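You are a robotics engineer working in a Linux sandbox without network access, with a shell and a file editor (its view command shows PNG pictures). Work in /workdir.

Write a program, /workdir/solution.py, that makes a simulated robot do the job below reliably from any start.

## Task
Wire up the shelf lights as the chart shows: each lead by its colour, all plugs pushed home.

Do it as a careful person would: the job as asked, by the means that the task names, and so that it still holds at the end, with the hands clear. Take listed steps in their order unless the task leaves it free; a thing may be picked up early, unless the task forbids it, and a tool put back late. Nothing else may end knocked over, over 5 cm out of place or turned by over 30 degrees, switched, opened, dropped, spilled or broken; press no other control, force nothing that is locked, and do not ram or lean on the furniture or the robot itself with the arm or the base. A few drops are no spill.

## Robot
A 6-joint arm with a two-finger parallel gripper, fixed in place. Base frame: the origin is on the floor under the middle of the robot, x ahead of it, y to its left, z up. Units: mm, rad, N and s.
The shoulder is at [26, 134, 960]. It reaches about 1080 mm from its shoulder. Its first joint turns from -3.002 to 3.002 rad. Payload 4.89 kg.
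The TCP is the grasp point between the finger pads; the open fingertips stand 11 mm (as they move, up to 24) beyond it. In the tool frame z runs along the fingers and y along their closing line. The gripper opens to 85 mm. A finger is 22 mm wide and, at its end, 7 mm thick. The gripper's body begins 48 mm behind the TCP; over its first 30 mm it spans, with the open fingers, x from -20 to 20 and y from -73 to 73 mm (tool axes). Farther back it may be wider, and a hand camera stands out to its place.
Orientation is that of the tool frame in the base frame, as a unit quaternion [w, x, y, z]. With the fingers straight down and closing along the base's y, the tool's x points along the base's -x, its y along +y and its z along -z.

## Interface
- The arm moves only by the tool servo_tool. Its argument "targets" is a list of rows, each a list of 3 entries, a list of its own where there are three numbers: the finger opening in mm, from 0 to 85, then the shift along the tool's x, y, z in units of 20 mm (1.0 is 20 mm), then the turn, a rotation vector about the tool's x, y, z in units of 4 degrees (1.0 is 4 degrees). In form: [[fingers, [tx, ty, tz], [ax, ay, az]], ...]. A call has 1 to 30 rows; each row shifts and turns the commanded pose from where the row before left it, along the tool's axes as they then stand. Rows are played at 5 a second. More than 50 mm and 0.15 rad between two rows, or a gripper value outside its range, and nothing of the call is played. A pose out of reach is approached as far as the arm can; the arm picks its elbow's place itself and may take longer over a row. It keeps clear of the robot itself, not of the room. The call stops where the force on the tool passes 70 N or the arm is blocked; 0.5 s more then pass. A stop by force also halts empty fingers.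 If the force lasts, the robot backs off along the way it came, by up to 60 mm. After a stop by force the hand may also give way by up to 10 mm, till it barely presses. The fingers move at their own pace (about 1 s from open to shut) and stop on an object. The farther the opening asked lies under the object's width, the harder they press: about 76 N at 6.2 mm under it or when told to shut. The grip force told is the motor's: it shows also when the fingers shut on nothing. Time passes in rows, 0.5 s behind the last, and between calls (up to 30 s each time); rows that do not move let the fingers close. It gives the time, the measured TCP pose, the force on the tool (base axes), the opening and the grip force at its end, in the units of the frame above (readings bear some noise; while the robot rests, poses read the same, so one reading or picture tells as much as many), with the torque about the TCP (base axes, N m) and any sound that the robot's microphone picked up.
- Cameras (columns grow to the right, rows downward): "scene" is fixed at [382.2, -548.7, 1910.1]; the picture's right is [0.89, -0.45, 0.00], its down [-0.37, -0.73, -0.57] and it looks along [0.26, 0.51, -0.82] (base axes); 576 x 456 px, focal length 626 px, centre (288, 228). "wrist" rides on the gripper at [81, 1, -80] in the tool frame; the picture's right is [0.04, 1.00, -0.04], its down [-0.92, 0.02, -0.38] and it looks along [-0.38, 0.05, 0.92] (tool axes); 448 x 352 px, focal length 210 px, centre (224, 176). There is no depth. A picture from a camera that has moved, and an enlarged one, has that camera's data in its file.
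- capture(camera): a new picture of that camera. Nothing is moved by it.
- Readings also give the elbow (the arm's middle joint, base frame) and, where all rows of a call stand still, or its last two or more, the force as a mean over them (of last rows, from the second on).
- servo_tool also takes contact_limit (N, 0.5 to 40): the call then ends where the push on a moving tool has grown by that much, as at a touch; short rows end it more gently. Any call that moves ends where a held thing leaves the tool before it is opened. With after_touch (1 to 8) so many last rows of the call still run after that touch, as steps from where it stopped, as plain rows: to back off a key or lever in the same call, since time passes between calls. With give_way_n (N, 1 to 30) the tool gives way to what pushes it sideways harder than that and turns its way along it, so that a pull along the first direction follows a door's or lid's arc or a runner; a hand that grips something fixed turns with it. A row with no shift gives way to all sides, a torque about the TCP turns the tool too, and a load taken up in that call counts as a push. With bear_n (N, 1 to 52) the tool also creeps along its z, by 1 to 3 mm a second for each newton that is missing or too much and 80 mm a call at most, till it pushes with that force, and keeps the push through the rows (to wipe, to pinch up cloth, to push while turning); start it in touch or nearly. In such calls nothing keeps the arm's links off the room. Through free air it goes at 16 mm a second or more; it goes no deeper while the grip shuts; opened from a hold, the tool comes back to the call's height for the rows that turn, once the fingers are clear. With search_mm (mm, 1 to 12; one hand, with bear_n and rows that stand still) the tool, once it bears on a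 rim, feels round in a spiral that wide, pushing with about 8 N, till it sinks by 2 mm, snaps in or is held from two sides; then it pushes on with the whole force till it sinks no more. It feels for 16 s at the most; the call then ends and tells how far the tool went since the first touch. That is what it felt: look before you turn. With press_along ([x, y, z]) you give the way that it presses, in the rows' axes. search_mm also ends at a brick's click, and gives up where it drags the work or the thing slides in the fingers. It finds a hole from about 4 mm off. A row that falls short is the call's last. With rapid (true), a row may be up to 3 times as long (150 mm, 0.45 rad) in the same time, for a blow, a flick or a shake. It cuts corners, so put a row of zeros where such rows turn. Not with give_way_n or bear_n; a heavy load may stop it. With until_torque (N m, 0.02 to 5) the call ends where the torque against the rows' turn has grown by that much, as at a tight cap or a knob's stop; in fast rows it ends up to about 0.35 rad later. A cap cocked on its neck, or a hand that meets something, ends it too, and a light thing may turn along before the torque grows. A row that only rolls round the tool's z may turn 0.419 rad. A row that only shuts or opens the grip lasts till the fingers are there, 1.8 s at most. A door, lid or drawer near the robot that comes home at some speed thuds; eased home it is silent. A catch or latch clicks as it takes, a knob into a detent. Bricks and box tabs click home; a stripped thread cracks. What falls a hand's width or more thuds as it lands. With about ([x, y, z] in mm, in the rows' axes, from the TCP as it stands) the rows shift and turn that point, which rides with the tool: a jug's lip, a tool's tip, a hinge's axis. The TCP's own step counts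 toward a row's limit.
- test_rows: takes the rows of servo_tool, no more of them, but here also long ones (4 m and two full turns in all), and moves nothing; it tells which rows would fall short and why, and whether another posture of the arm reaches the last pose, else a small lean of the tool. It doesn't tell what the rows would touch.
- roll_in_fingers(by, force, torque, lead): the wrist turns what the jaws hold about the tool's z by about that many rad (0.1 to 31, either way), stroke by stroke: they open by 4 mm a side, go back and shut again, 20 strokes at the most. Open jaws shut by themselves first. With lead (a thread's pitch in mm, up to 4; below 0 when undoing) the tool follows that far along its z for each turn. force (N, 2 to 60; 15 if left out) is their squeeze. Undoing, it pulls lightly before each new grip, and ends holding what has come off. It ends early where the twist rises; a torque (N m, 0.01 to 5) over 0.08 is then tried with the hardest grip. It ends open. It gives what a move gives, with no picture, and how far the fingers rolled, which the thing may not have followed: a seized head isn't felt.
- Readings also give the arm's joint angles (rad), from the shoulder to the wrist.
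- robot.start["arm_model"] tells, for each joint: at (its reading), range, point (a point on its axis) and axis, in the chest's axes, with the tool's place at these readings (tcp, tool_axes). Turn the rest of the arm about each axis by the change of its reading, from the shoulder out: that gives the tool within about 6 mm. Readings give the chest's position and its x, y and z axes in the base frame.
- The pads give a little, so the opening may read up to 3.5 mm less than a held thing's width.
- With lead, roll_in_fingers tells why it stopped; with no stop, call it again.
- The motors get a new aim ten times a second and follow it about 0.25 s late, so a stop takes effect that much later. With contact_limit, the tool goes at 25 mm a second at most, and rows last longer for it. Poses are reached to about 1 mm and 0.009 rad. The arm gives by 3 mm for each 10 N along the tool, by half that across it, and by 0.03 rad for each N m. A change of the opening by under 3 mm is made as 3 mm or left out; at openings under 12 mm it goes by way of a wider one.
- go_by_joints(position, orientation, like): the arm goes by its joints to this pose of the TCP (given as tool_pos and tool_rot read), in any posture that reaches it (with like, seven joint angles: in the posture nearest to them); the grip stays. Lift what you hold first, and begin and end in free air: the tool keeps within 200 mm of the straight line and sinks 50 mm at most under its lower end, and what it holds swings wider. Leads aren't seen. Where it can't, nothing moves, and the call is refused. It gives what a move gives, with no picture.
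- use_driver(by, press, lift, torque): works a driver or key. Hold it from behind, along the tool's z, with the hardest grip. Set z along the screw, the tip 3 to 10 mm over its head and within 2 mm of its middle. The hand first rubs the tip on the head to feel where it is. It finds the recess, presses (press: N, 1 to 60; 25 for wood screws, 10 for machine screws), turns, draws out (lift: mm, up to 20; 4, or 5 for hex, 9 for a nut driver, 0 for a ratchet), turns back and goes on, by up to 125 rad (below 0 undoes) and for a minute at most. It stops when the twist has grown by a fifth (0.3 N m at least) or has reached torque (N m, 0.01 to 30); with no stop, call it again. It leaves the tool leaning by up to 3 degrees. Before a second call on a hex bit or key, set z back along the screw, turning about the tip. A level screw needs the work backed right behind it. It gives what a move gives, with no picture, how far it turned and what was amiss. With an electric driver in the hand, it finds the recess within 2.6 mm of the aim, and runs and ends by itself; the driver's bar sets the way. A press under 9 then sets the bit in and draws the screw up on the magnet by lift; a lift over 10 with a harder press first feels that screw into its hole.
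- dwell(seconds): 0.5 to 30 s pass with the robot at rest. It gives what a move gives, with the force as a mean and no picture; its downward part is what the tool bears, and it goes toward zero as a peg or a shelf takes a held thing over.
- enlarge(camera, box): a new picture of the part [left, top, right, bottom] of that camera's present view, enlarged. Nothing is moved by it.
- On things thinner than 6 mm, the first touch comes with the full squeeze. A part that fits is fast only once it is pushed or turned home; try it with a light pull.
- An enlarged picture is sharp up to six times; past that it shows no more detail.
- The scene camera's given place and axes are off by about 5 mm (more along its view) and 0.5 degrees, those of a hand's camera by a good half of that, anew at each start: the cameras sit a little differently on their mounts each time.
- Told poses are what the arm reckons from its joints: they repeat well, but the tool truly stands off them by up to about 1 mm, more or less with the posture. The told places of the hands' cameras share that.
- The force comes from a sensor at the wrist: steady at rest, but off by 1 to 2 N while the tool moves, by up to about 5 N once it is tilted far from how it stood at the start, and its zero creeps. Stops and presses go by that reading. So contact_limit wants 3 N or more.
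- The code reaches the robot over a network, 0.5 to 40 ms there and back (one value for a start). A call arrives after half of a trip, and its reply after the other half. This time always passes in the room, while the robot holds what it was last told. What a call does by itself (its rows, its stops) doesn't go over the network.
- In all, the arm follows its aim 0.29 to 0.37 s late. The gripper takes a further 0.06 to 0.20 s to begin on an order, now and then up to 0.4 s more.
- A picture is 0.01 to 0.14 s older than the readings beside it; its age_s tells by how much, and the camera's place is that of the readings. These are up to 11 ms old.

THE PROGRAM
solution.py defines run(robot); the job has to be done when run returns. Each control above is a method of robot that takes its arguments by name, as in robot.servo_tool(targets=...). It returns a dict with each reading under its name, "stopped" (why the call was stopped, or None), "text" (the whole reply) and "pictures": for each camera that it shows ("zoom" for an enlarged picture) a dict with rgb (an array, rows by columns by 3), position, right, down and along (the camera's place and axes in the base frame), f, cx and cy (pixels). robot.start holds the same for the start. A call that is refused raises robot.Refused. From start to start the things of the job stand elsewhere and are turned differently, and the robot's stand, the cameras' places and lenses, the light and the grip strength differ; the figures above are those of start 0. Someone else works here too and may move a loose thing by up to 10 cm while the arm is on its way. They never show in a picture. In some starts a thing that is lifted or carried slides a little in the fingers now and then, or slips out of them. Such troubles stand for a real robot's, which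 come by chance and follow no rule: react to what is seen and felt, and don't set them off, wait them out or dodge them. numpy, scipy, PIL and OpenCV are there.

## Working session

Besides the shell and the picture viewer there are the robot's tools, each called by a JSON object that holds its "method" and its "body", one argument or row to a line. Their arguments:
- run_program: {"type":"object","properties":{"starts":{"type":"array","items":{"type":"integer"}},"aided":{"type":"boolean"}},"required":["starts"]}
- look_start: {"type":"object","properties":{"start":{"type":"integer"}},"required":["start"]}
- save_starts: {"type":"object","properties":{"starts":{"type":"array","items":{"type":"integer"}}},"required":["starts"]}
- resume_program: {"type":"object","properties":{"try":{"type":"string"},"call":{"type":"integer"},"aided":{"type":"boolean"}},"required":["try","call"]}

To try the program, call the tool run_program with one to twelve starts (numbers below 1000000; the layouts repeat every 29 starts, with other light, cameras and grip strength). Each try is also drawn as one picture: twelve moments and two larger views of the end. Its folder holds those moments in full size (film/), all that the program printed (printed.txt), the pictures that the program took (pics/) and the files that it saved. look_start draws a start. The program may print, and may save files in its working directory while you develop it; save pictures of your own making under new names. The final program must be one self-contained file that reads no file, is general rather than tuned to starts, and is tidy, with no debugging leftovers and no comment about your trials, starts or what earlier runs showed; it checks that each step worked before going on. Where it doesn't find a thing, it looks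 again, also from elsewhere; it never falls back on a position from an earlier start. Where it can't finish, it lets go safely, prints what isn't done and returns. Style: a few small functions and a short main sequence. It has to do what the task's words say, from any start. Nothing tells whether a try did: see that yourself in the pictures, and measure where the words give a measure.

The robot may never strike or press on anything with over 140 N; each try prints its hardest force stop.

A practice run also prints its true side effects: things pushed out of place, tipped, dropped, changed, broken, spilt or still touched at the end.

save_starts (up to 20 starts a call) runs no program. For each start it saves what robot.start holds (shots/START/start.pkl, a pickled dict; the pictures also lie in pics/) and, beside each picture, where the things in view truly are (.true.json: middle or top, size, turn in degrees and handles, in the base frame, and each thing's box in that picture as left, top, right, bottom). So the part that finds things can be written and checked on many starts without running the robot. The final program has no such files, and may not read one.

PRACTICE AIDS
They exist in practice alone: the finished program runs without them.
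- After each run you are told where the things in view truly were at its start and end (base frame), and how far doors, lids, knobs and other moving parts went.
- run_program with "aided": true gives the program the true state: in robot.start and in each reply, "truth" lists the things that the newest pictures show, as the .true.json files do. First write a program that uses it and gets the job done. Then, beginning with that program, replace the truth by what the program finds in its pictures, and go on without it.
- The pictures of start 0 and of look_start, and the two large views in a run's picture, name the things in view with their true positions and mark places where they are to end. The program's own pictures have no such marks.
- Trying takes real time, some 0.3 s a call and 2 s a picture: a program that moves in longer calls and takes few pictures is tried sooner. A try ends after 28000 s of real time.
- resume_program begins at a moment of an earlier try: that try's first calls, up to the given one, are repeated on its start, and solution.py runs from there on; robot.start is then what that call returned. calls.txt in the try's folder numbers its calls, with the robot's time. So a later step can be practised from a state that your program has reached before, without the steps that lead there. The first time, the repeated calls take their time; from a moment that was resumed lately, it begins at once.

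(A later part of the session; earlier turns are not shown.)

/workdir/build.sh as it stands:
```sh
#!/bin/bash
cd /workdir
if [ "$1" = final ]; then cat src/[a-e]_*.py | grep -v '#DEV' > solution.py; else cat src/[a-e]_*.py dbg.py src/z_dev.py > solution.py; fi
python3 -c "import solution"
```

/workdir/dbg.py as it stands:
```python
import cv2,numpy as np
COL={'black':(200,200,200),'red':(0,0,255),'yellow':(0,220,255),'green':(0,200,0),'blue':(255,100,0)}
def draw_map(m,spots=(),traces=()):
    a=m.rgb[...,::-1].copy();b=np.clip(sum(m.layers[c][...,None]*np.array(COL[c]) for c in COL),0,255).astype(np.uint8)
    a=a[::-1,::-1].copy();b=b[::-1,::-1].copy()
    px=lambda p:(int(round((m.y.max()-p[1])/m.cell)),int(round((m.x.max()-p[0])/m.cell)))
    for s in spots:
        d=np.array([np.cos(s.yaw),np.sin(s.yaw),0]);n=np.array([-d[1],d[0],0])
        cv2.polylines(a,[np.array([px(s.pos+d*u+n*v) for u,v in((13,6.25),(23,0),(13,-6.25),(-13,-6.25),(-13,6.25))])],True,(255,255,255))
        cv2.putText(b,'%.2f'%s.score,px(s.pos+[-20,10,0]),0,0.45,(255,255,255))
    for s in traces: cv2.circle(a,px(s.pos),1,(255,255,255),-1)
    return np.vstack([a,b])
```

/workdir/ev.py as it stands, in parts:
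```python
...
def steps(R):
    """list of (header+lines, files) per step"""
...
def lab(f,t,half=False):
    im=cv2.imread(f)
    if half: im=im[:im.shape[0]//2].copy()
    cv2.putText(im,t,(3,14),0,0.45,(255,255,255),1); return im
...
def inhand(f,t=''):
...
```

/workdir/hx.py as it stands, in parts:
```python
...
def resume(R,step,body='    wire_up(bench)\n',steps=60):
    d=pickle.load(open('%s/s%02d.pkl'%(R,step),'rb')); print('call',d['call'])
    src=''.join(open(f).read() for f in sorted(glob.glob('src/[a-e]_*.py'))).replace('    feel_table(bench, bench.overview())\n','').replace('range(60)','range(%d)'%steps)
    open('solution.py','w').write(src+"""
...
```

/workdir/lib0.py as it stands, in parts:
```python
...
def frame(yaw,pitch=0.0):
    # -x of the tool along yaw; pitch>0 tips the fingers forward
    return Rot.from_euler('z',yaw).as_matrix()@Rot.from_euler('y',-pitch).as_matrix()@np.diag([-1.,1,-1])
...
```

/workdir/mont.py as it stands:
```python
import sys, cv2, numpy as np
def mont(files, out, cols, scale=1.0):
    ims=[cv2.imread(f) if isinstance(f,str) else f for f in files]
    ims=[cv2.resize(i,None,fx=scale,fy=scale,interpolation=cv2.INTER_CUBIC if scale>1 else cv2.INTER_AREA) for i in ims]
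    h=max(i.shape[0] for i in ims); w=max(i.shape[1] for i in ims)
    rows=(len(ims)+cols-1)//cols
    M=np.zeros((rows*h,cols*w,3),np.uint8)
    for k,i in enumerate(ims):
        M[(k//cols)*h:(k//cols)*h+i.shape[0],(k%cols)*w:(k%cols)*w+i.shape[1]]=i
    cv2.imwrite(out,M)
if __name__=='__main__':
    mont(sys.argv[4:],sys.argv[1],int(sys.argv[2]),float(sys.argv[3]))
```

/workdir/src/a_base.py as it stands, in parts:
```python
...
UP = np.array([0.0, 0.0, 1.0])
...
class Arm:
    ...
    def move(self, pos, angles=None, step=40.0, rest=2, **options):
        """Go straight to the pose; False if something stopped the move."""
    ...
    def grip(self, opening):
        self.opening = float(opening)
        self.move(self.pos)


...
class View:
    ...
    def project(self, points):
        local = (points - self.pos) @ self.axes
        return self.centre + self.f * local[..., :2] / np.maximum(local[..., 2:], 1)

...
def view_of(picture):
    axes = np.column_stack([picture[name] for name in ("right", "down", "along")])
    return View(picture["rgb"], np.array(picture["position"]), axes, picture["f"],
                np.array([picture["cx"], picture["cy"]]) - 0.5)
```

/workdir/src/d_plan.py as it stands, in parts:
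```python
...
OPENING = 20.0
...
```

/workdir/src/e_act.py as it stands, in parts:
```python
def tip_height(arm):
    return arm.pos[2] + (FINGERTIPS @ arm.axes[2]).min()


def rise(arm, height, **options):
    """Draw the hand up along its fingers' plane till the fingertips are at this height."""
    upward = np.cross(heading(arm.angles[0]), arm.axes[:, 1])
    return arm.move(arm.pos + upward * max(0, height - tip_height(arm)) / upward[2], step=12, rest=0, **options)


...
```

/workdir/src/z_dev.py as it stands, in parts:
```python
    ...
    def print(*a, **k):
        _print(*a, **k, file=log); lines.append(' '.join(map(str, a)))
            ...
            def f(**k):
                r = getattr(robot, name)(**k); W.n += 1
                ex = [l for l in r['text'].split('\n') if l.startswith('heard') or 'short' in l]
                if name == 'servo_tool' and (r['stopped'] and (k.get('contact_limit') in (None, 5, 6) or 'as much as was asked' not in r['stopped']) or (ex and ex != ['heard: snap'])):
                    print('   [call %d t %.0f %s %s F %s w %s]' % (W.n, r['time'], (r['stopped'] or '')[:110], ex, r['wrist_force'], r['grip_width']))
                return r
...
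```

{"method": "run_program", "body": {
  "starts": [1,3,6,8,9,10]
}}

```text
start 1: the program ran to its end; ended at 952 s after 548 calls; force stops 0; side effects: none; picture: runs/027_start1/film.png
truly, at the start (base frame, mm): black lead middle [672.0, -82.0, 737.0]; black plug middle [657.0, 58.0, 740.0], turned 178.0 degrees; black plug middle [692.0, -220.0, 740.0], turned 25.0 degrees; red lead middle [742.0, -8.0, 741.0]; red plug middle [796.0, 114.0, 741.0], turned -135.0 degrees; red plug middle [779.0, -94.0, 741.0], turned -8.0 degrees; yellow lead middle [691.0, 428.0, 737.0]; yellow plug middle [724.0, 594.0, 740.0], turned -31.0 degrees; yellow plug middle [735.0, 258.0, 740.0], turned 17.0 degrees; green lead middle [763.0, 69.0, 737.0]; green plug middle [785.0, 269.0, 740.0], turned 4.0 degrees; green plug middle [741.0, -131.0, 740.0], turned 0.0 degrees; blue lead middle [747.0, 346.0, 737.0]; blue plug middle [777.0, 550.0, 740.0], turned -29.0 degrees; blue plug middle [704.0, 156.0, 740.0], turned -50.0 degrees
truly, at the end (base frame, mm): black lead middle [772.0, 496.0, 761.0]; black plug middle [851.0, 534.0, 769.0], turned 83.0 degrees; black plug middle [843.0, 445.0, 770.0], turned 22.0 degrees; red lead middle [761.0, 360.0, 760.0]; red plug middle [839.0, 401.0, 769.0], turned 67.0 degrees; red plug middle [830.0, 310.0, 769.0], turned -94.0 degrees; yellow lead middle [733.0, 170.0, 755.0]; yellow plug middle [826.0, 262.0, 770.0], turned -102.0 degrees; yellow plug middle [808.0, 65.0, 769.0], turned -117.0 degrees; green lead middle [729.0, 101.0, 750.0]; green plug middle [822.0, 220.0, 769.0], turned -72.0 degrees; green plug middle [799.0, -35.0, 769.0], turned -84.0 degrees; blue lead middle [723.0,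 31.0, 752.0]; blue plug middle [819.0, 177.0, 769.0], turned -94.0 degrees; blue plug middle [791.0, -134.0, 769.0], turned 127.0 degrees; wiring chart middle [1059.0, 118.0, 865.0], turned -88.0 degrees
All ten plugs are home. failed steps 0 aside 4

start 3: the program ran to its end; ended at 830 s after 499 calls; force stops 0; side effects: none; picture: runs/027_start3/film.png
truly, at the start (base frame, mm): black lead middle [517.0, 50.0, 745.0]; black plug middle [494.0, 186.0, 748.0], turned -180.0 degrees; black plug middle [561.0, -74.0, 748.0], turned 1.0 degrees; red lead middle [603.0, 41.0, 745.0]; red plug middle [649.0, 166.0, 748.0], turned -32.0 degrees; red plug middle [651.0, -67.0, 748.0], turned -125.0 degrees; yellow lead middle [524.0, 498.0, 745.0]; yellow plug middle [531.0, 675.0, 748.0], turned 169.0 degrees; yellow plug middle [571.0, 330.0, 748.0], turned 119.0 degrees; green lead middle [600.0, 264.0, 745.0]; green plug middle [583.0, 447.0, 749.0], turned -128.0 degrees; green plug middle [540.0, 96.0, 748.0], turned -35.0 degrees; blue lead middle [451.0, 441.0, 744.0]; blue plug middle [480.0, 638.0, 748.0], turned 1.0 degrees; blue plug middle [538.0, 273.0, 748.0], turned -141.0 degrees
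truly, at the end (base frame, mm): black lead middle [538.0, 645.0, 767.0]; black plug middle [603.0, 710.0, 777.0], turned 162.0 degrees; black plug middle [614.0, 621.0, 778.0], turned -37.0 degrees; red lead middle [551.0, 519.0, 770.0]; red plug middle [620.0, 578.0, 777.0], turned -55.0 degrees; red plug middle [632.0, 486.0, 777.0], turned -75.0 degrees; yellow lead middle [567.0, 329.0, 762.0]; yellow plug middle [638.0, 439.0, 777.0], turned -90.0 degrees; yellow plug middle [663.0, 243.0, 777.0], turned -49.0 degrees; green lead middle [579.0, 263.0, 760.0]; green plug middle [643.0, 397.0, 778.0], turned 154.0 degrees; green plug middle [676.0, 143.0, 777.0], turned 112.0 degrees; blue lead middle [587.0, 189.0, 759.0]; blue plug middle [648.0, 355.0, 777.0], turned -81.0 degrees; blue plug middle [688.0, 44.0, 777.0], turned 127.0 degrees; wiring chart middle [906.0, 471.0, 867.0], turned -67.0 degrees
All ten plugs are home. failed steps 0 aside 2

start 6: the program ran to its end; ended at 739 s after 447 calls; force stops 0; side effects: lt red lead a on the floor; lt red lead b on the floor; picture: runs/027_start6/film.png
truly, at the start (base frame, mm): black lead middle [701.0, -114.0, 738.0]; black plug middle [723.0, 4.0, 739.0], turned -173.0 degrees; black plug middle [594.0, -183.0, 740.0], turned -135.0 degrees; red lead middle [708.0, -84.0, 738.0]; red plug middle [753.0, 45.0, 739.0], turned -9.0 degrees; red plug middle [657.0, -206.0, 739.0], turned -173.0 degrees; yellow lead middle [810.0, 325.0, 736.0]; yellow plug middle [852.0, 497.0, 739.0], turned -15.0 degrees; yellow plug middle [764.0, 152.0, 739.0], turned 167.0 degrees; green lead middle [708.0, 219.0, 736.0]; green plug middle [694.0, 409.0, 739.0], turned 13.0 degrees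; green plug middle [621.0, 70.0, 739.0], turned -51.0 degrees; blue lead middle [756.0, 419.0, 737.0]; blue plug middle [782.0, 607.0, 739.0], turned 32.0 degrees; blue plug middle [660.0, 236.0, 739.0], turned -174.0 degrees
truly, at the end (base frame, mm): black lead middle [815.0, 496.0, 764.0]; black plug middle [902.0, 535.0, 768.0], turned 77.0 degrees; black plug middle [880.0, 450.0, 767.0], turned -116.0 degrees; red plug middle [643.0, 465.0, 0.0], turned 55.0 degrees; yellow lead middle [727.0, 194.0, 749.0]; yellow plug middle [833.0, 272.0, 768.0], turned -102.0 degrees; yellow plug middle [782.0, 81.0, 768.0], turned -137.0 degrees; green lead middle [709.0, 131.0, 752.0]; green plug middle [822.0, 231.0, 768.0], turned -69.0 degrees; green plug middle [757.0, -16.0, 768.0], turned 104.0 degrees; blue lead middle [692.0, 63.0, 750.0]; blue plug middle [810.0, 191.0, 769.0], turned -128.0 degrees; blue plug middle [731.0, -112.0, 768.0], turned -119.0 degrees
Not done: a plug has not snapped home on these leads: red. failed steps 1 aside 3

start 8: the program ran to its end; ended at 963 s after 548 calls; force stops 0; side effects: none; picture: runs/027_start8/film.png
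truly, at the start (base frame, mm): black lead middle [528.0, 35.0, 750.0]; black plug middle [512.0, 167.0, 754.0], turned 176.0 degrees; black plug middle [588.0, -74.0, 753.0], turned 12.0 degrees; red lead middle [645.0, 207.0, 752.0]; red plug middle [558.0, 309.0, 754.0], turned 36.0 degrees; red plug middle [657.0, 79.0, 753.0], turned -19.0 degrees; yellow lead middle [536.0, 582.0, 750.0]; yellow plug middle [554.0, 761.0, 753.0], turned 160.0 degrees; yellow plug middle [542.0, 403.0, 753.0], turned 4.0 degrees; green lead middle [615.0, 275.0, 750.0]; green plug middle [623.0, 463.0, 753.0], turned -18.0 degrees; green plug middle [576.0, 108.0, 753.0], turned 125.0 degrees; blue lead middle [467.0, 543.0, 750.0]; blue plug middle [444.0, 763.0, 753.0], turned 11.0 degrees; blue plug middle [494.0, 323.0, 753.0], turned 179.0 degrees
truly, at the end (base frame, mm): black lead middle [519.0, 643.0, 772.0]; black plug middle [579.0, 713.0, 783.0], turned 96.0 degrees; black plug middle [595.0, 627.0, 783.0], turned 97.0 degrees; red lead middle [536.0, 519.0, 776.0]; red plug middle [602.0, 582.0, 783.0], turned -67.0 degrees; red plug middle [617.0, 494.0, 783.0], turned -11.0 degrees; yellow lead middle [559.0, 333.0, 767.0]; yellow plug middle [625.0, 446.0, 783.0], turned -84.0 degrees; yellow plug middle [660.0, 250.0, 782.0], turned 165.0 degrees; green lead middle [572.0, 266.0, 765.0]; green plug middle [633.0, 403.0, 783.0], turned 101.0 degrees; green plug middle [677.0, 152.0, 783.0], turned -25.0 degrees; blue lead middle [588.0, 189.0, 763.0]; blue plug middle [641.0, 360.0, 782.0], turned -52.0 degrees; blue plug middle [694.0, 53.0, 782.0], turned -125.0 degrees
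All ten plugs are home. failed steps 1 aside 5

start 9: the program ran to its end; ended at 854 s after 484 calls; force stops 1, the hardest at 111 N; side effects: none; picture: runs/027_start9/film.png
truly, at the start (base frame, mm): black lead middle [687.0, 258.0, 735.0]; black plug middle [669.0, 396.0, 738.0], turned -177.0 degrees; black plug middle [722.0, 130.0, 738.0], turned 19.0 degrees; red lead middle [639.0, 210.0, 735.0]; red plug middle [636.0, 350.0, 738.0], turned -168.0 degrees; red plug middle [640.0, 71.0, 738.0], turned 16.0 degrees; yellow lead middle [596.0, 679.0, 734.0]; yellow plug middle [588.0, 859.0, 738.0], turned 48.0 degrees; yellow plug middle [627.0, 501.0, 738.0], turned 162.0 degrees; green lead middle [673.0, 454.0, 734.0]; green plug middle [642.0, 652.0, 738.0], turned 13.0 degrees; green plug middle [714.0, 257.0, 738.0], turned -176.0 degrees; blue lead middle [530.0, 601.0, 734.0]; blue plug middle [504.0, 815.0, 738.0], turned 26.0 degrees; blue plug middle [536.0, 387.0, 738.0], turned -150.0 degrees
truly, at the end (base frame, mm): black lead middle [581.0, 747.0, 759.0]; black plug middle [646.0, 808.0, 767.0], turned 97.0 degrees; black plug middle [657.0, 720.0, 767.0], turned -74.0 degrees; red lead middle [596.0, 613.0, 783.0]; red plug middle [662.0, 676.0, 767.0], turned 166.0 degrees; red plug middle [674.0, 586.0, 766.0], turned -99.0 degrees; yellow lead middle [610.0, 428.0, 750.0]; yellow plug middle [680.0, 538.0, 767.0], turned -80.0 degrees; yellow plug middle [706.0, 341.0, 767.0], turned -158.0 degrees; green lead middle [619.0, 358.0, 749.0]; green plug middle [686.0, 496.0, 767.0], turned -83.0 degrees; green plug middle [718.0, 242.0, 767.0], turned 100.0 degrees; blue lead middle [629.0, 292.0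, 749.0]; blue plug middle [691.0, 454.0, 767.0], turned -72.0 degrees; blue plug middle [731.0, 143.0, 767.0], turned -123.0 degrees
All ten plugs are home. failed steps 1 aside 2

start 10: the program ran to its end; ended at 783 s after 455 calls; force stops 0; side effects: none; picture: runs/027_start10/film.png
truly, at the start (base frame, mm): black lead middle [524.0, 32.0, 747.0]; black plug middle [513.0, 172.0, 750.0], turned 9.0 degrees; black plug middle [533.0, -109.0, 750.0], turned 9.0 degrees; red lead middle [563.0, 17.0, 747.0]; red plug middle [593.0, 142.0, 750.0], turned -34.0 degrees; red plug middle [631.0, -76.0, 750.0], turned -120.0 degrees; yellow lead middle [501.0, 501.0, 748.0]; yellow plug middle [494.0, 664.0, 751.0], turned -157.0 degrees; yellow plug middle [551.0, 338.0, 750.0], turned 1.0 degrees; green lead middle [534.0, 258.0, 747.0]; green plug middle [512.0, 456.0, 751.0], turned 45.0 degrees; green plug middle [489.0, 82.0, 750.0], turned -87.0 degrees; blue lead middle [482.0, 505.0, 747.0]; blue plug middle [463.0, 725.0, 750.0], turned 10.0 degrees; blue plug middle [506.0, 286.0, 750.0], turned 137.0 degrees; wiring chart middle [923.0, 345.0, 871.0], turned -62.0 degrees
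truly, at the end (base frame, mm): black lead middle [521.0, 626.0, 770.0]; black plug middle [591.0, 669.0, 779.0], turned -56.0 degrees; black plug middle [601.0, 581.0, 779.0], turned -83.0 degrees; red lead middle [569.0, 456.0, 788.0]; red plug middle [607.0, 537.0, 779.0], turned -84.0 degrees; red plug middle [617.0, 446.0, 779.0], turned -171.0 degrees; yellow lead middle [552.0, 290.0, 763.0]; yellow plug middle [624.0, 399.0, 779.0], turned -79.0 degrees; yellow plug middle [648.0, 202.0, 779.0], turned 103.0 degrees; green lead middle [561.0, 221.0, 761.0]; green plug middle [629.0, 357.0, 779.0], turned -65.0 degrees; green plug middle [660.0, 103.0, 779.0], turned 118.0 degrees; blue lead middle [572.0, 149.0, 760.0]; blue plug middle [634.0, 314.0, 779.0], turned -80.0 degrees
All ten plugs are home. failed steps 0 aside 3
```

```bash
cd /workdir; grep -v "press " runs/027_start6/log.txt | sed -n 3,42p | cut -c1-170; echo; grep -B6 -A4 "call\|FAILED" runs/027_start9/log.txt | cut -c1-220; echo;  grep -B5 -A1 "call\|FAILED" runs/027_start8/log.txt | cut -c1-220; grep "call" runs/027_start{1,3,10}/log.txt | cut -c1-220
cat > ov.py <<'E'
import sys,cv2,numpy as np
from ev import *
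from mont import mont
R='runs/'+sys.argv[1]; a,b=map(int,sys.argv[2:4])
fs=sorted(glob.glob(R+'/d*over.jpg'))[a:b]
ims=[lab(f,'',True)[50:] for f in fs]
for i,im in enumerate(ims): cv2.putText(im,str(a+i),(90,16),0,0.6,(255,255,255),1)
mont(ims,'v/a.png',2 if len(ims)>3 else 1,float(sys.argv[4]) if len(sys.argv)>4 else 0.7)
E
python3 ov.py 027_start6 0 6
```

```text
table 0.5 edge -210.0
0 t 66.0 ('black', array([-51., 110.,   5.]), 1.99, 0.0, True, 0.3)
   recheck (array([-50.9, 111.1,   6.2]), array([ 2. ,  0.2, -0.1]), 0.95, True)
   touch -0.3 off [ 0.2 -1.1 -0.3] width 12.4
   tail aim [-95. 411.   5.] 36.0 end 685.0
   push snap False 1.6 [-16.3  -5.6   2.6] 12.4
   seat 0 [-4.7  1.1  0. ] 0.09 0.84
1 t 147.3 ('black', array([-89., 445.,   5.]), 5.09, 0.0, True, 0.7)
   recheck (array([-88.3, 445.1,   6.2]), array([5.1, 0. , 0. ]), 0.82, True)
   touch 3.5 off [-0.3 -0.2  3.6] width 12.4
   aside [-145.  540.   30.] 5.1
2 t 182.9 ('black', array([-157.,  521.,    5.]), 5.25, 0.0, True, 0.0)
   recheck (array([-156.3,  520.1,    6.2]), array([5.3, 0. , 0. ]), 0.93, True)
   touch -0.2 off [ 0.4  0.4 -0.1] width 12.8
   push snap False 2.3 [-14.5  -3.1   2.7] 12.4
   seat 1 [-0.8  0.5  0. ] 0.05 0.93
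3 t 234.8 ('red', array([-105.,  616.,    5.]), -0.02, 72.0, False, 2.1)
   recheck (array([-102.3,  620.2,    2.2]), array([-0.1,  0. ,  0. ]), 1.0, False)
   touch -0.2 off [-0.7 -0.1 -0.1] width 0.8
   aside [-155.  490.   16.] 1.19
   [call 170 t 260 stopped in row 6: the force on the tool changed by as much as was asked; the commanded pose now lies on the ro [] F [2.6, 0.5, 0.8] w 0.8]
   FAILED
4 t 277.1 ('red', array([-141.,  595.,    5.]), 6.28, 156.0, False, 2.5)
   recheck (array([-146.5,  601.3,    2.2]), array([6.3, 0. , 0. ]), 1.0, False)
   touch -0.2 off [-0.1  0.7 -0.1] width 0.8
   aside [-165.  470.   16.] 1.43
   [call 194 t 302  ['heard: thud, thud'] F [-0.1, -0.1, 0.6] w 20.0]
5 t 314.4 ('blue', array([-172.,  315.,    5.]), 5.03, 0.0, True, 3.0)
   recheck (array([-172. ,  314.8,    6.2]), array([5., 0., 0.]), 0.99, True)
   touch 0.1 off [0.2 0.4 0.1] width 12.4
   tail aim [-96. 419.   5.] 38.0 end -15.0
   push snap True 0.5 [-14.2   1.    6.1] 12.4
   seat 9 [-1.  0.  0.] 0.0 0.95
6 t 384.3 ('blue', array([-102.,  382.,    5.]), 1.4, 0.0, True, 0.0)
   recheck (array([-102. ,  382.7,    6.2]), array([1.4, 0. , 0. ]), 0.99, True)
   touch -0.1 off [-0.   0.2  0. ] width 12.8
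   push snap True 1.5 [-14.8  -4.4   4.3] 12.4
   seat 6 [-2.4  0.9  0. ] 0.04 0.93
7 t 433.4 ('green', array([-169.,  145.,    5.]), 3.94, 0.0, True, 3.0)
   recheck (array([-167.9,  146.6,    6.2]), array([3.9, 0. , 0. ]), 0.99, True)

   touch 5.9 off [-0.9 -0.1  6. ] width 11.6
   aside [-75. 500.  30.] 1.57
10 t 643.3 ('green', array([-76., 499.,   5.]), 1.57, 0.0, True, 2.2)
   recheck (array([-76.2, 499. ,   6.2]), array([1.6, 0. , 0. ]), 0.99, True)
   touch -0.1 off [-0.1  0.3 -0.1] width 12.5
   tail aim [-154.  363.    5.] 32.0 end -31.0
   [call 374 t 663 stopped in row 15: the force on the tool changed by as much as was asked; the commanded pose now lies on the r [] F [2.5, 1.8, -1.0] w 12.5]
   FAILED
   [call 379 t 674 stopped in row 4: the force on the tool passed its limit at 111 N (the readings are from after the stop); the  [] F [-3.0, 1.5, 4.2] w 20.4]
11 t 680.6 ('green', array([-33., 159.,   5.]), 5.37, 0.0, True, 0.2)
   recheck (array([-33.8, 160. ,   6.2]), array([5.4, 0.1, 0.1]), 1.0, True)
   touch -0.2 off [ 0.1  0.3 -0.2] width 12.5
   tail aim [-154.  363.    5.] 32.0 end -31.0

10 t 600.5 ('green', array([-124.,   70.,    5.]), 3.71, 0.0, True, 0.7)
   recheck (array([-123.7,   69. ,    6.2]), array([3.7, 0. , 0.1]), 0.98, True)
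   touch 1.2 off [0.5 0.2 1.2] width 12.8
   tail aim [-152.  413.    5.] 35.0 end 19.0
   push snap False 13.0 [-0.7 -0.2 -1. ] 12.8
   [call 368 t 645 stopped in row 3: it sank and bears again, or is held from two sides; the commanded pose is now the measured o [] F [0.3, 0.0, -0.1] w 12.8]
   search snap False 9.5 [ 0.3 -0.1 -0.1] 12.8 stopped in row 3: it sank and bears again, or is held from two sides; the commanded pose is now the measured one
   FAILED
11 t 669.8 ('green', array([-67.,  93.,   5.]), 5.33, 0.0, True, 0.0)
```

View /workdir/v/a.png

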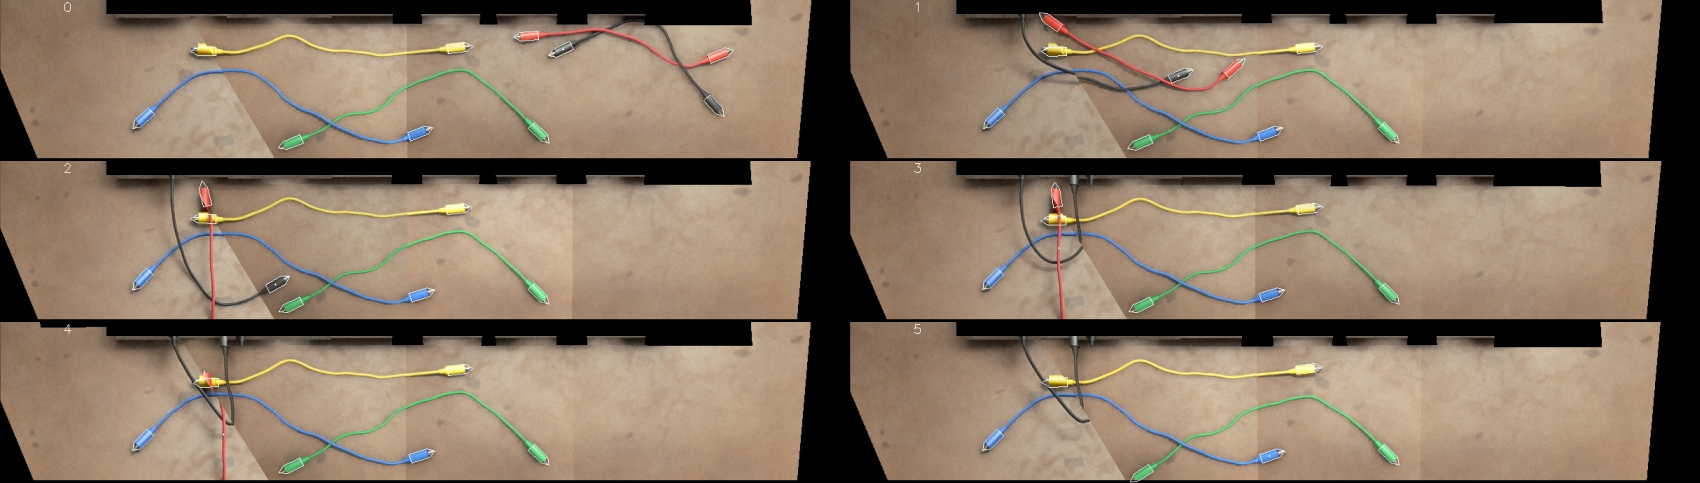

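```bash
cd /workdir && sed -n 370,384p runs/027_start9/calls.txt | tr '\n' ';'; ls runs/027_start9/film; python3 ov.py 027_start9 9 12 1; grep "call 379" runs/027_start9/log.txt; cat runs/027_start9/printed.txt
```

```text
370 656.4 s servo_tool;371 656.4 s enlarge;372 658.8 s servo_tool;373 659.7 s servo_tool;374 663.3 s servo_tool;375 667.6 s servo_tool;376 669.1 s servo_tool;377 671.4 s servo_tool;378 672.4 s servo_tool;379 673.6 s servo_tool;380 673.7 s enlarge;381 675.7 s servo_tool;382 675.7 s enlarge;383 678.1 s servo_tool;384 678.2 s enlarge;00_0s.png
01_34s.png
02_57s.png
03_104s.png
04_156s.png
05_198s.png
06_280s.png
07_349s.png
08_481s.png
09_672s.png
10_752s.png
11_854s.png
   [call 379 t 674 stopped in row 4: the force on the tool passed its limit at 111 N (the readings are from after the stop); the  [] F [-3.0, 1.5, 4.2] w 20.4]
All ten plugs are home. failed steps 1 aside 2
```

View /workdir/v/a.png

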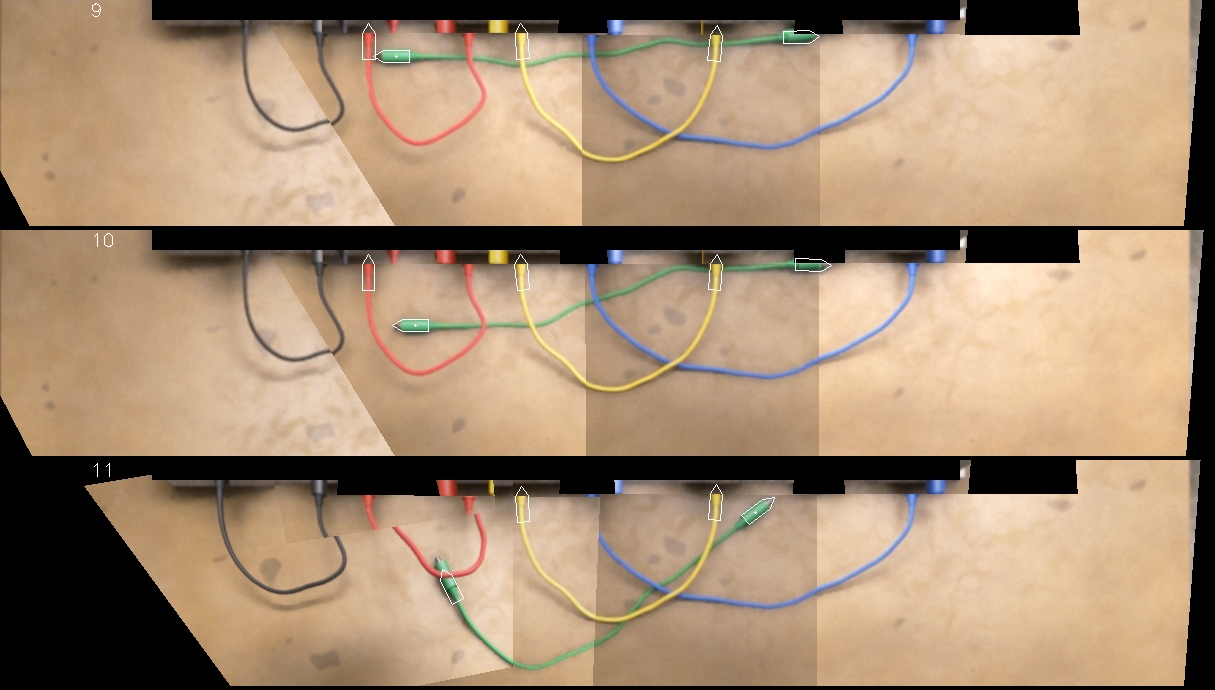

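```bash
cd /workdir && python3 - <<'E'
import cv2
from mont import mont
from ev import *
a=cv2.imread('runs/027_start9/film/09_672s.png'); print(a.shape)
cv2.imwrite('v/b.png',cv2.resize(a[100:400,60:460],None,fx=2,fy=2,interpolation=cv2.INTER_CUBIC))
E
python3 ov.py 027_start9 0 8;  grep -E "^[0-9]+ t|aside" runs/027_start9/log.txt | head -12
```

```text
(400, 640, 3)
0 t 69.8 ('black', array([-45., 258.,   5.]), 1.58, 0.0, True, 0.1)
1 t 143.1 ('black', array([-128.,  475.,    5.]), 4.83, 0.0, True, 0.7)
   aside [-115.  470.   30.] 4.81
2 t 177.1 ('black', array([-116.,  471.,    5.]), 4.84, 0.0, True, 0.0)
3 t 229.2 ('red', array([-82., 218.,   5.]), 1.74, 0.0, True, 0.0)
4 t 299.2 ('red', array([-131.,  340.,    5.]), 5.05, 0.0, True, 0.0)
5 t 353.6 ('blue', array([-176.,  267.,    5.]), 5.1, 0.0, True, 0.0)
6 t 431.9 ('blue', array([-129.,  376.,    5.]), 1.44, 0.0, True, 0.0)
7 t 483.6 ('yellow', array([-70., 366.,   5.]), 4.77, 0.0, True, 3.0)
8 t 555.9 ('yellow', array([-110.,  445.,    5.]), 0.94, 0.0, True, 0.0)
9 t 608.4 ('green', array([-37., 518.,   5.]), 1.57, 0.0, True, 3.1)
   aside [-75. 500.  30.] 1.57
```

View /workdir/v/b.png

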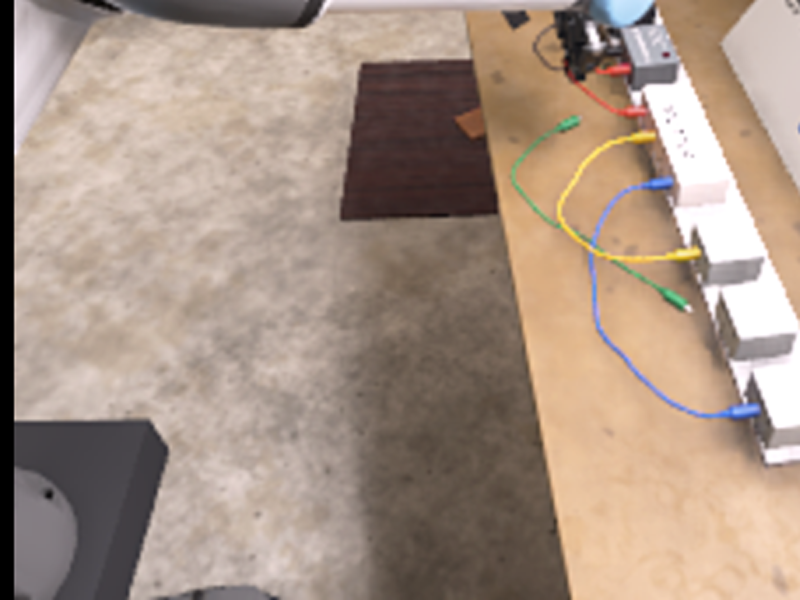

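View /workdir/v/a.png

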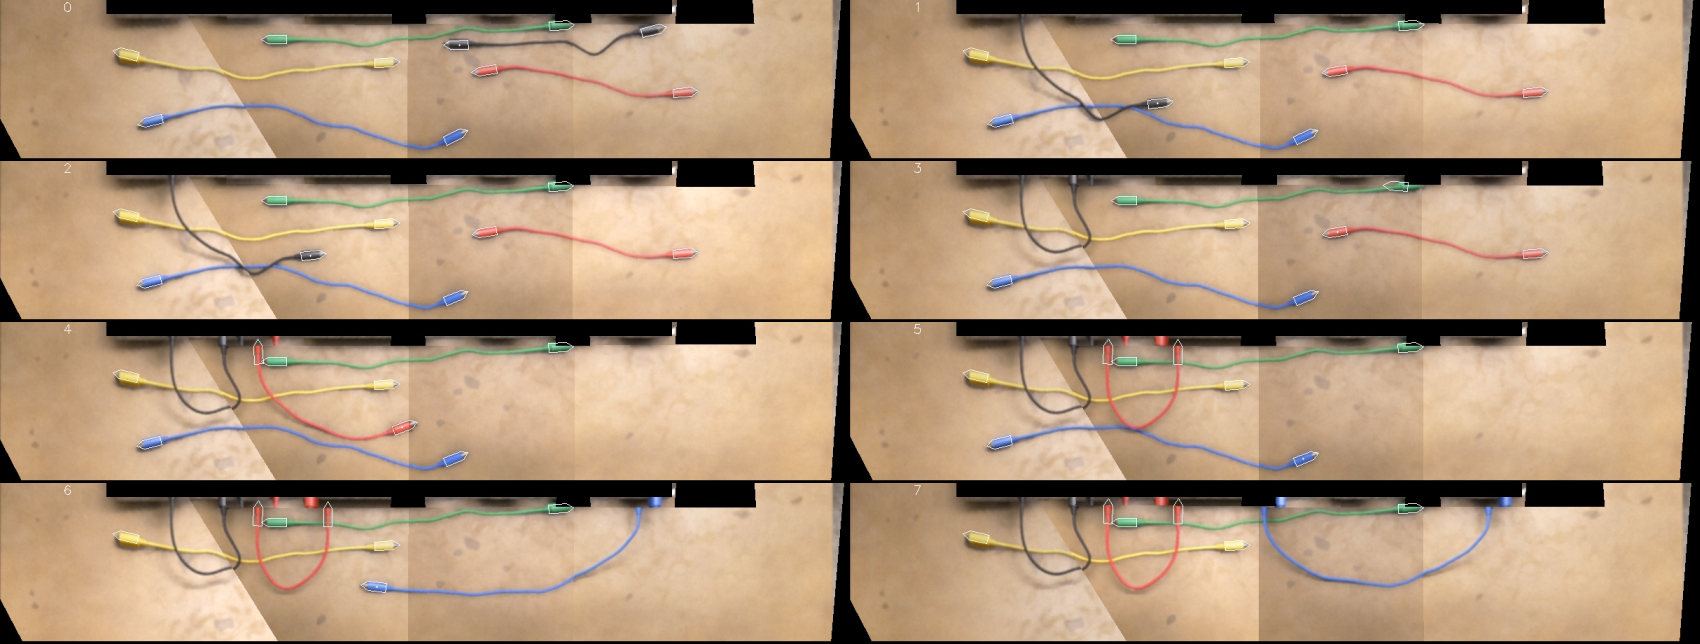

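```bash
cd /workdir && python3 - <<'E'
from ev import *
from mont import mont
ims=[]
for r,ks in (('011_start6',(0,1)),('011_start10',(0,1)),('027_start10',(1,2)),('010_start5',(0,1)),('027_start1',(0,1)),('027_start8',(0,1))):
    fs=sorted(glob.glob('runs/'+r+'/d*over.*g'))
    for k in ks:
        im=lab(fs[k],'',True)[50:]; cv2.putText(im,r+' %d'%k,(90,16),0,0.6,(255,255,255),1); ims.append(im)
mont(ims,'v/a.png',2,0.7)
E
```

```text
(no output)
```

View /workdir/v/a.png

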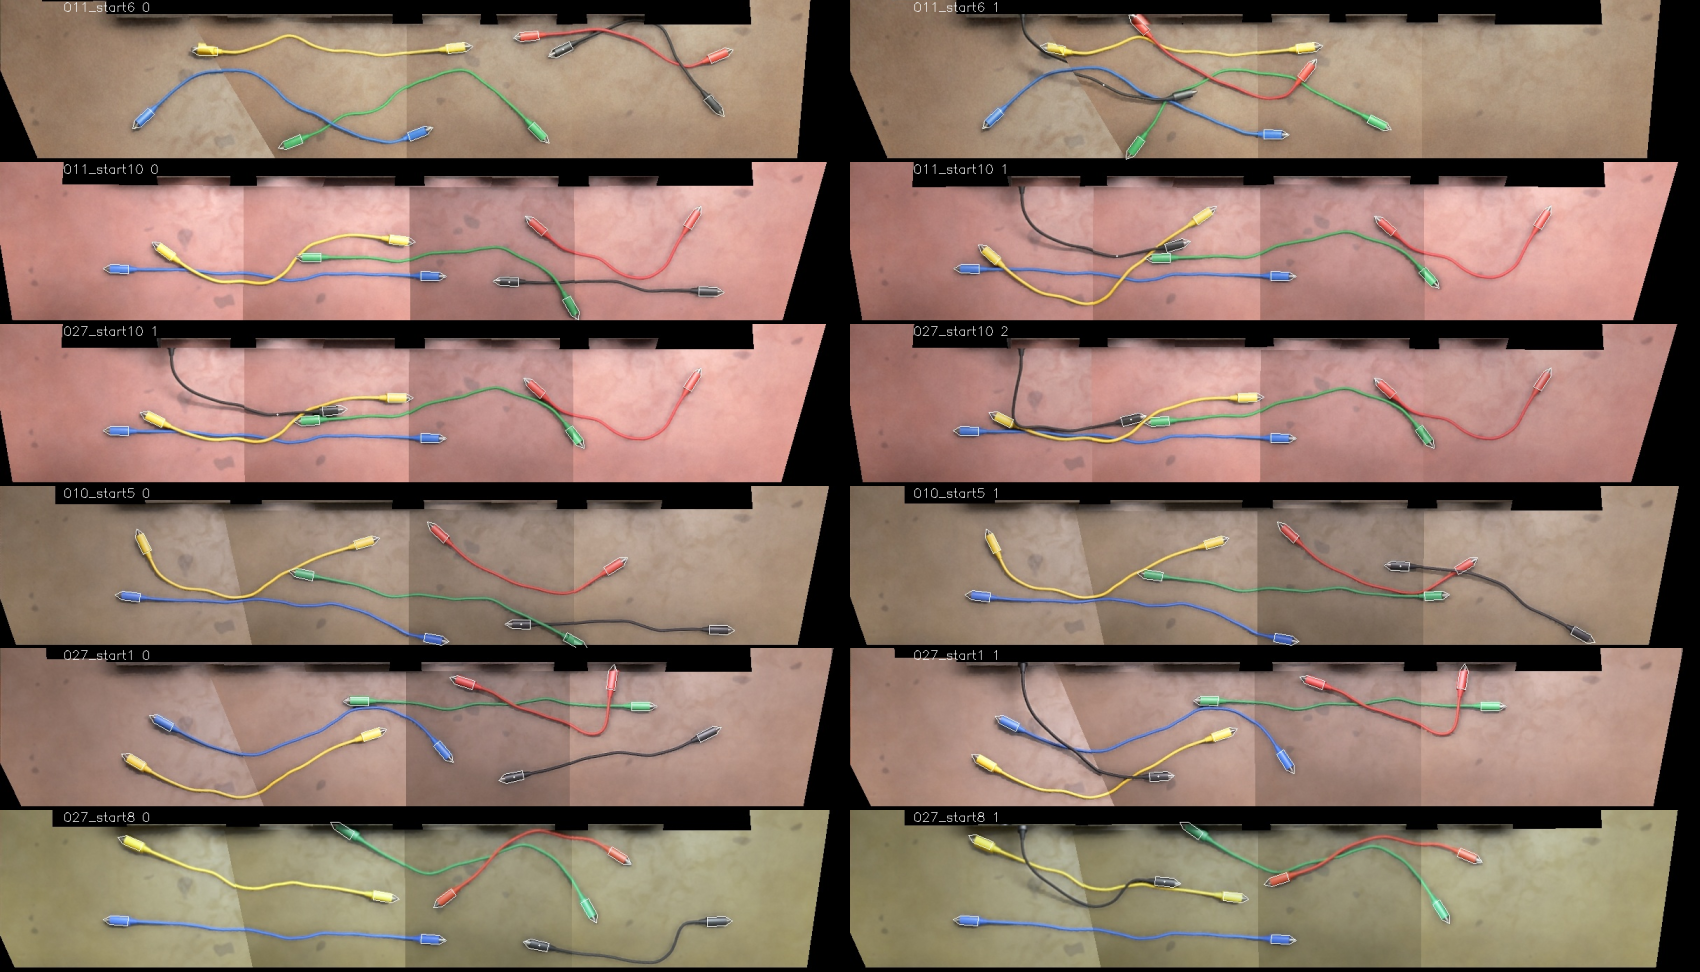

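```bash
cd /workdir && python3 - <<'E'
from hx import resume
resume('runs/027_start9',10,'''
    def look(name):
        v=view_of(robot.capture(camera='scene')['pictures']['scene']); px=v.project(arm.frame@arm.pos+arm.origin)
        r=robot.enlarge(camera='scene',box=[int(px[0]-48),int(px[1]-38),int(px[0]+48),int(px[1]+38)])
        cv2.imwrite(name+'s.png',r['pictures']['zoom']['rgb'][...,::-1])
        cv2.imwrite(name+'w.png',robot.capture(camera='wrist')['pictures']['wrist']['rgb'][...,::-1]); print(name,arm.pos,arm.angles,arm.force)
    arm.opening=0.0; look('a')
    arm.move(arm.pos - (tip_height(arm) - 2) * UP, step=5, contact_limit=4); look('b')
    arm.grip(OPENING); print(rise(arm,200,contact_limit=6)); look('c')
    return
''')
E
```

```text
call 356
```

{"method": "resume_program", "body": {
  "try": "027_start9",
  "call": 374
}}

```text
start 9: the program ran to its end; ended at 673 s after 12 calls; force stops 0; side effects: lt red lead is still touched; picture: runs/028_start9/film.png
truly, at the start (base frame, mm): black lead middle [687.0, 258.0, 735.0]; black plug middle [669.0, 396.0, 738.0], turned -177.0 degrees; black plug middle [722.0, 130.0, 738.0], turned 19.0 degrees; red lead middle [639.0, 210.0, 735.0]; red plug middle [636.0, 350.0, 738.0], turned -168.0 degrees; red plug middle [640.0, 71.0, 738.0], turned 16.0 degrees; yellow lead middle [596.0, 679.0, 734.0]; yellow plug middle [588.0, 859.0, 738.0], turned 48.0 degrees; yellow plug middle [627.0, 501.0, 738.0], turned 162.0 degrees; green lead middle [673.0, 454.0, 734.0]; green plug middle [642.0, 652.0, 738.0], turned 13.0 degrees; green plug middle [714.0, 257.0, 738.0], turned -176.0 degrees; blue lead middle [530.0, 601.0, 734.0]; blue plug middle [504.0, 815.0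, 738.0], turned 26.0 degrees; blue plug middle [536.0, 387.0, 738.0], turned -150.0 degrees
truly, at the end (base frame, mm): black lead middle [581.0, 747.0, 759.0]; black plug middle [646.0, 808.0, 767.0], turned 97.0 degrees; red lead middle [603.0, 607.0, 794.0]; red plug middle [662.0, 675.0, 767.0], turned 161.0 degrees; red plug middle [674.0, 585.0, 768.0], turned -59.0 degrees; yellow lead middle [609.0, 428.0, 751.0]; yellow plug middle [680.0, 538.0, 767.0], turned -82.0 degrees; yellow plug middle [706.0, 341.0, 767.0], turned -163.0 degrees; green lead middle [570.0, 446.0, 734.0]; green plug middle [587.0, 597.0, 738.0], turned -54.0 degrees; green plug middle [690.0, 299.0, 738.0], turned -140.0 degrees; blue lead middle [630.0, 291.0, 748.0]; blue plug middle [691.0, 454.0, 767.0], turned -97.0 degrees; blue plug middle [731.0, 143.0, 767.0], turned -82.0 degrees; wiring chart middle [957.0, 576.0, 868.0], turned -82.0 degrees
c [-98.1 462.2  78.7] [0.2 0.  0. ] [ 2.8  1.6 -1. ] failed steps 0 aside 0
```

```bash
cd /workdir && cut -c1-150 runs/028_start9/log.txt; python3 mont.py v/a.png 3 1 runs/028_start9/{a,b,c}s.png runs/028_start9/{a,b,c}w.png
```

```text
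a [-97.7 461.4 104.6] [0.2 0.  0. ] [ 2.7  1.5 -1. ]
b [-98.4 461.7  27.1] [0.2 0.  0. ] [0.2 1.3 1.2]
   [call 9 t 672 stopped in row 6: the force on the tool changed by as much as was asked; the commanded pose now lies on the ro [] F [2.6, 1.9, -1.0] 
False
c [-98.1 462.2  78.7] [0.2 0.  0. ] [ 2.8  1.6 -1. ]
```

View /workdir/v/a.png

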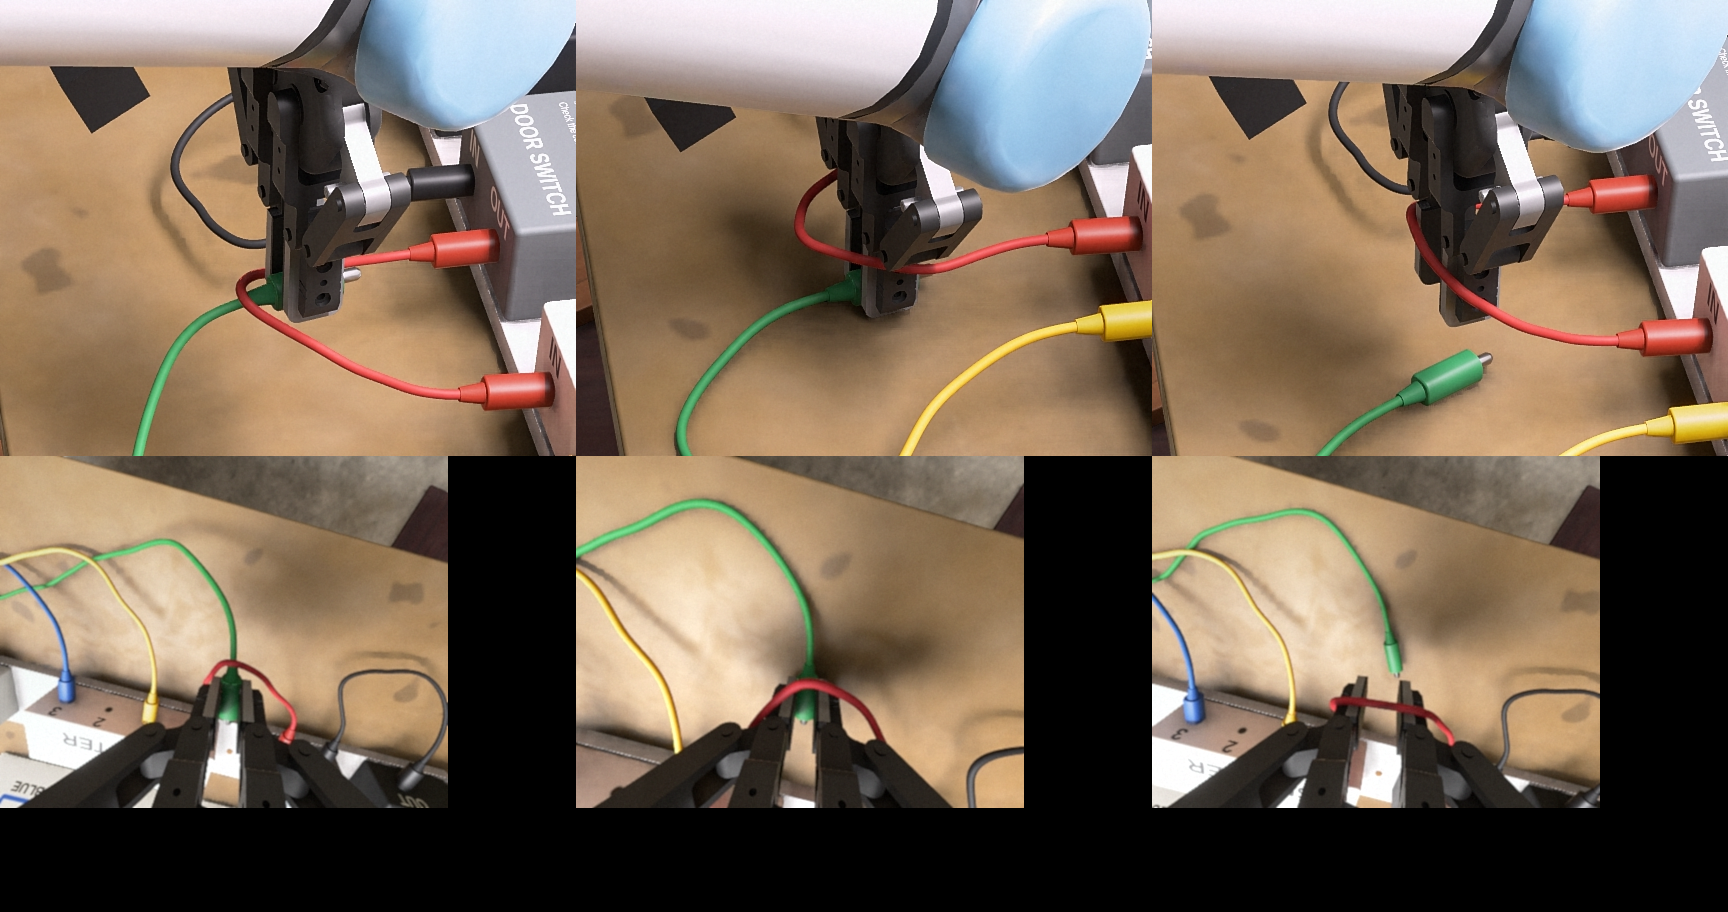

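```bash
cd /workdir && ./build.sh && python3 - <<'E'
from ev import *
from mont import mont
h,g=steps('runs/027_start8')[10]
print(g)
mont([cv2.resize(lab(g[1],'',True),None,fx=1.45,fy=1.45)]+[inhand(f) for f in g if f.endswith('png')],'v/a.png',4)
E
```

```text
['runs/027_start8/d043_over.jpg', 'runs/027_start8/d044_close.jpg', 'runs/027_start8/d045_taken.png', 'runs/027_start8/d046_before.png', 'runs/027_start8/d047_failed.png']
```

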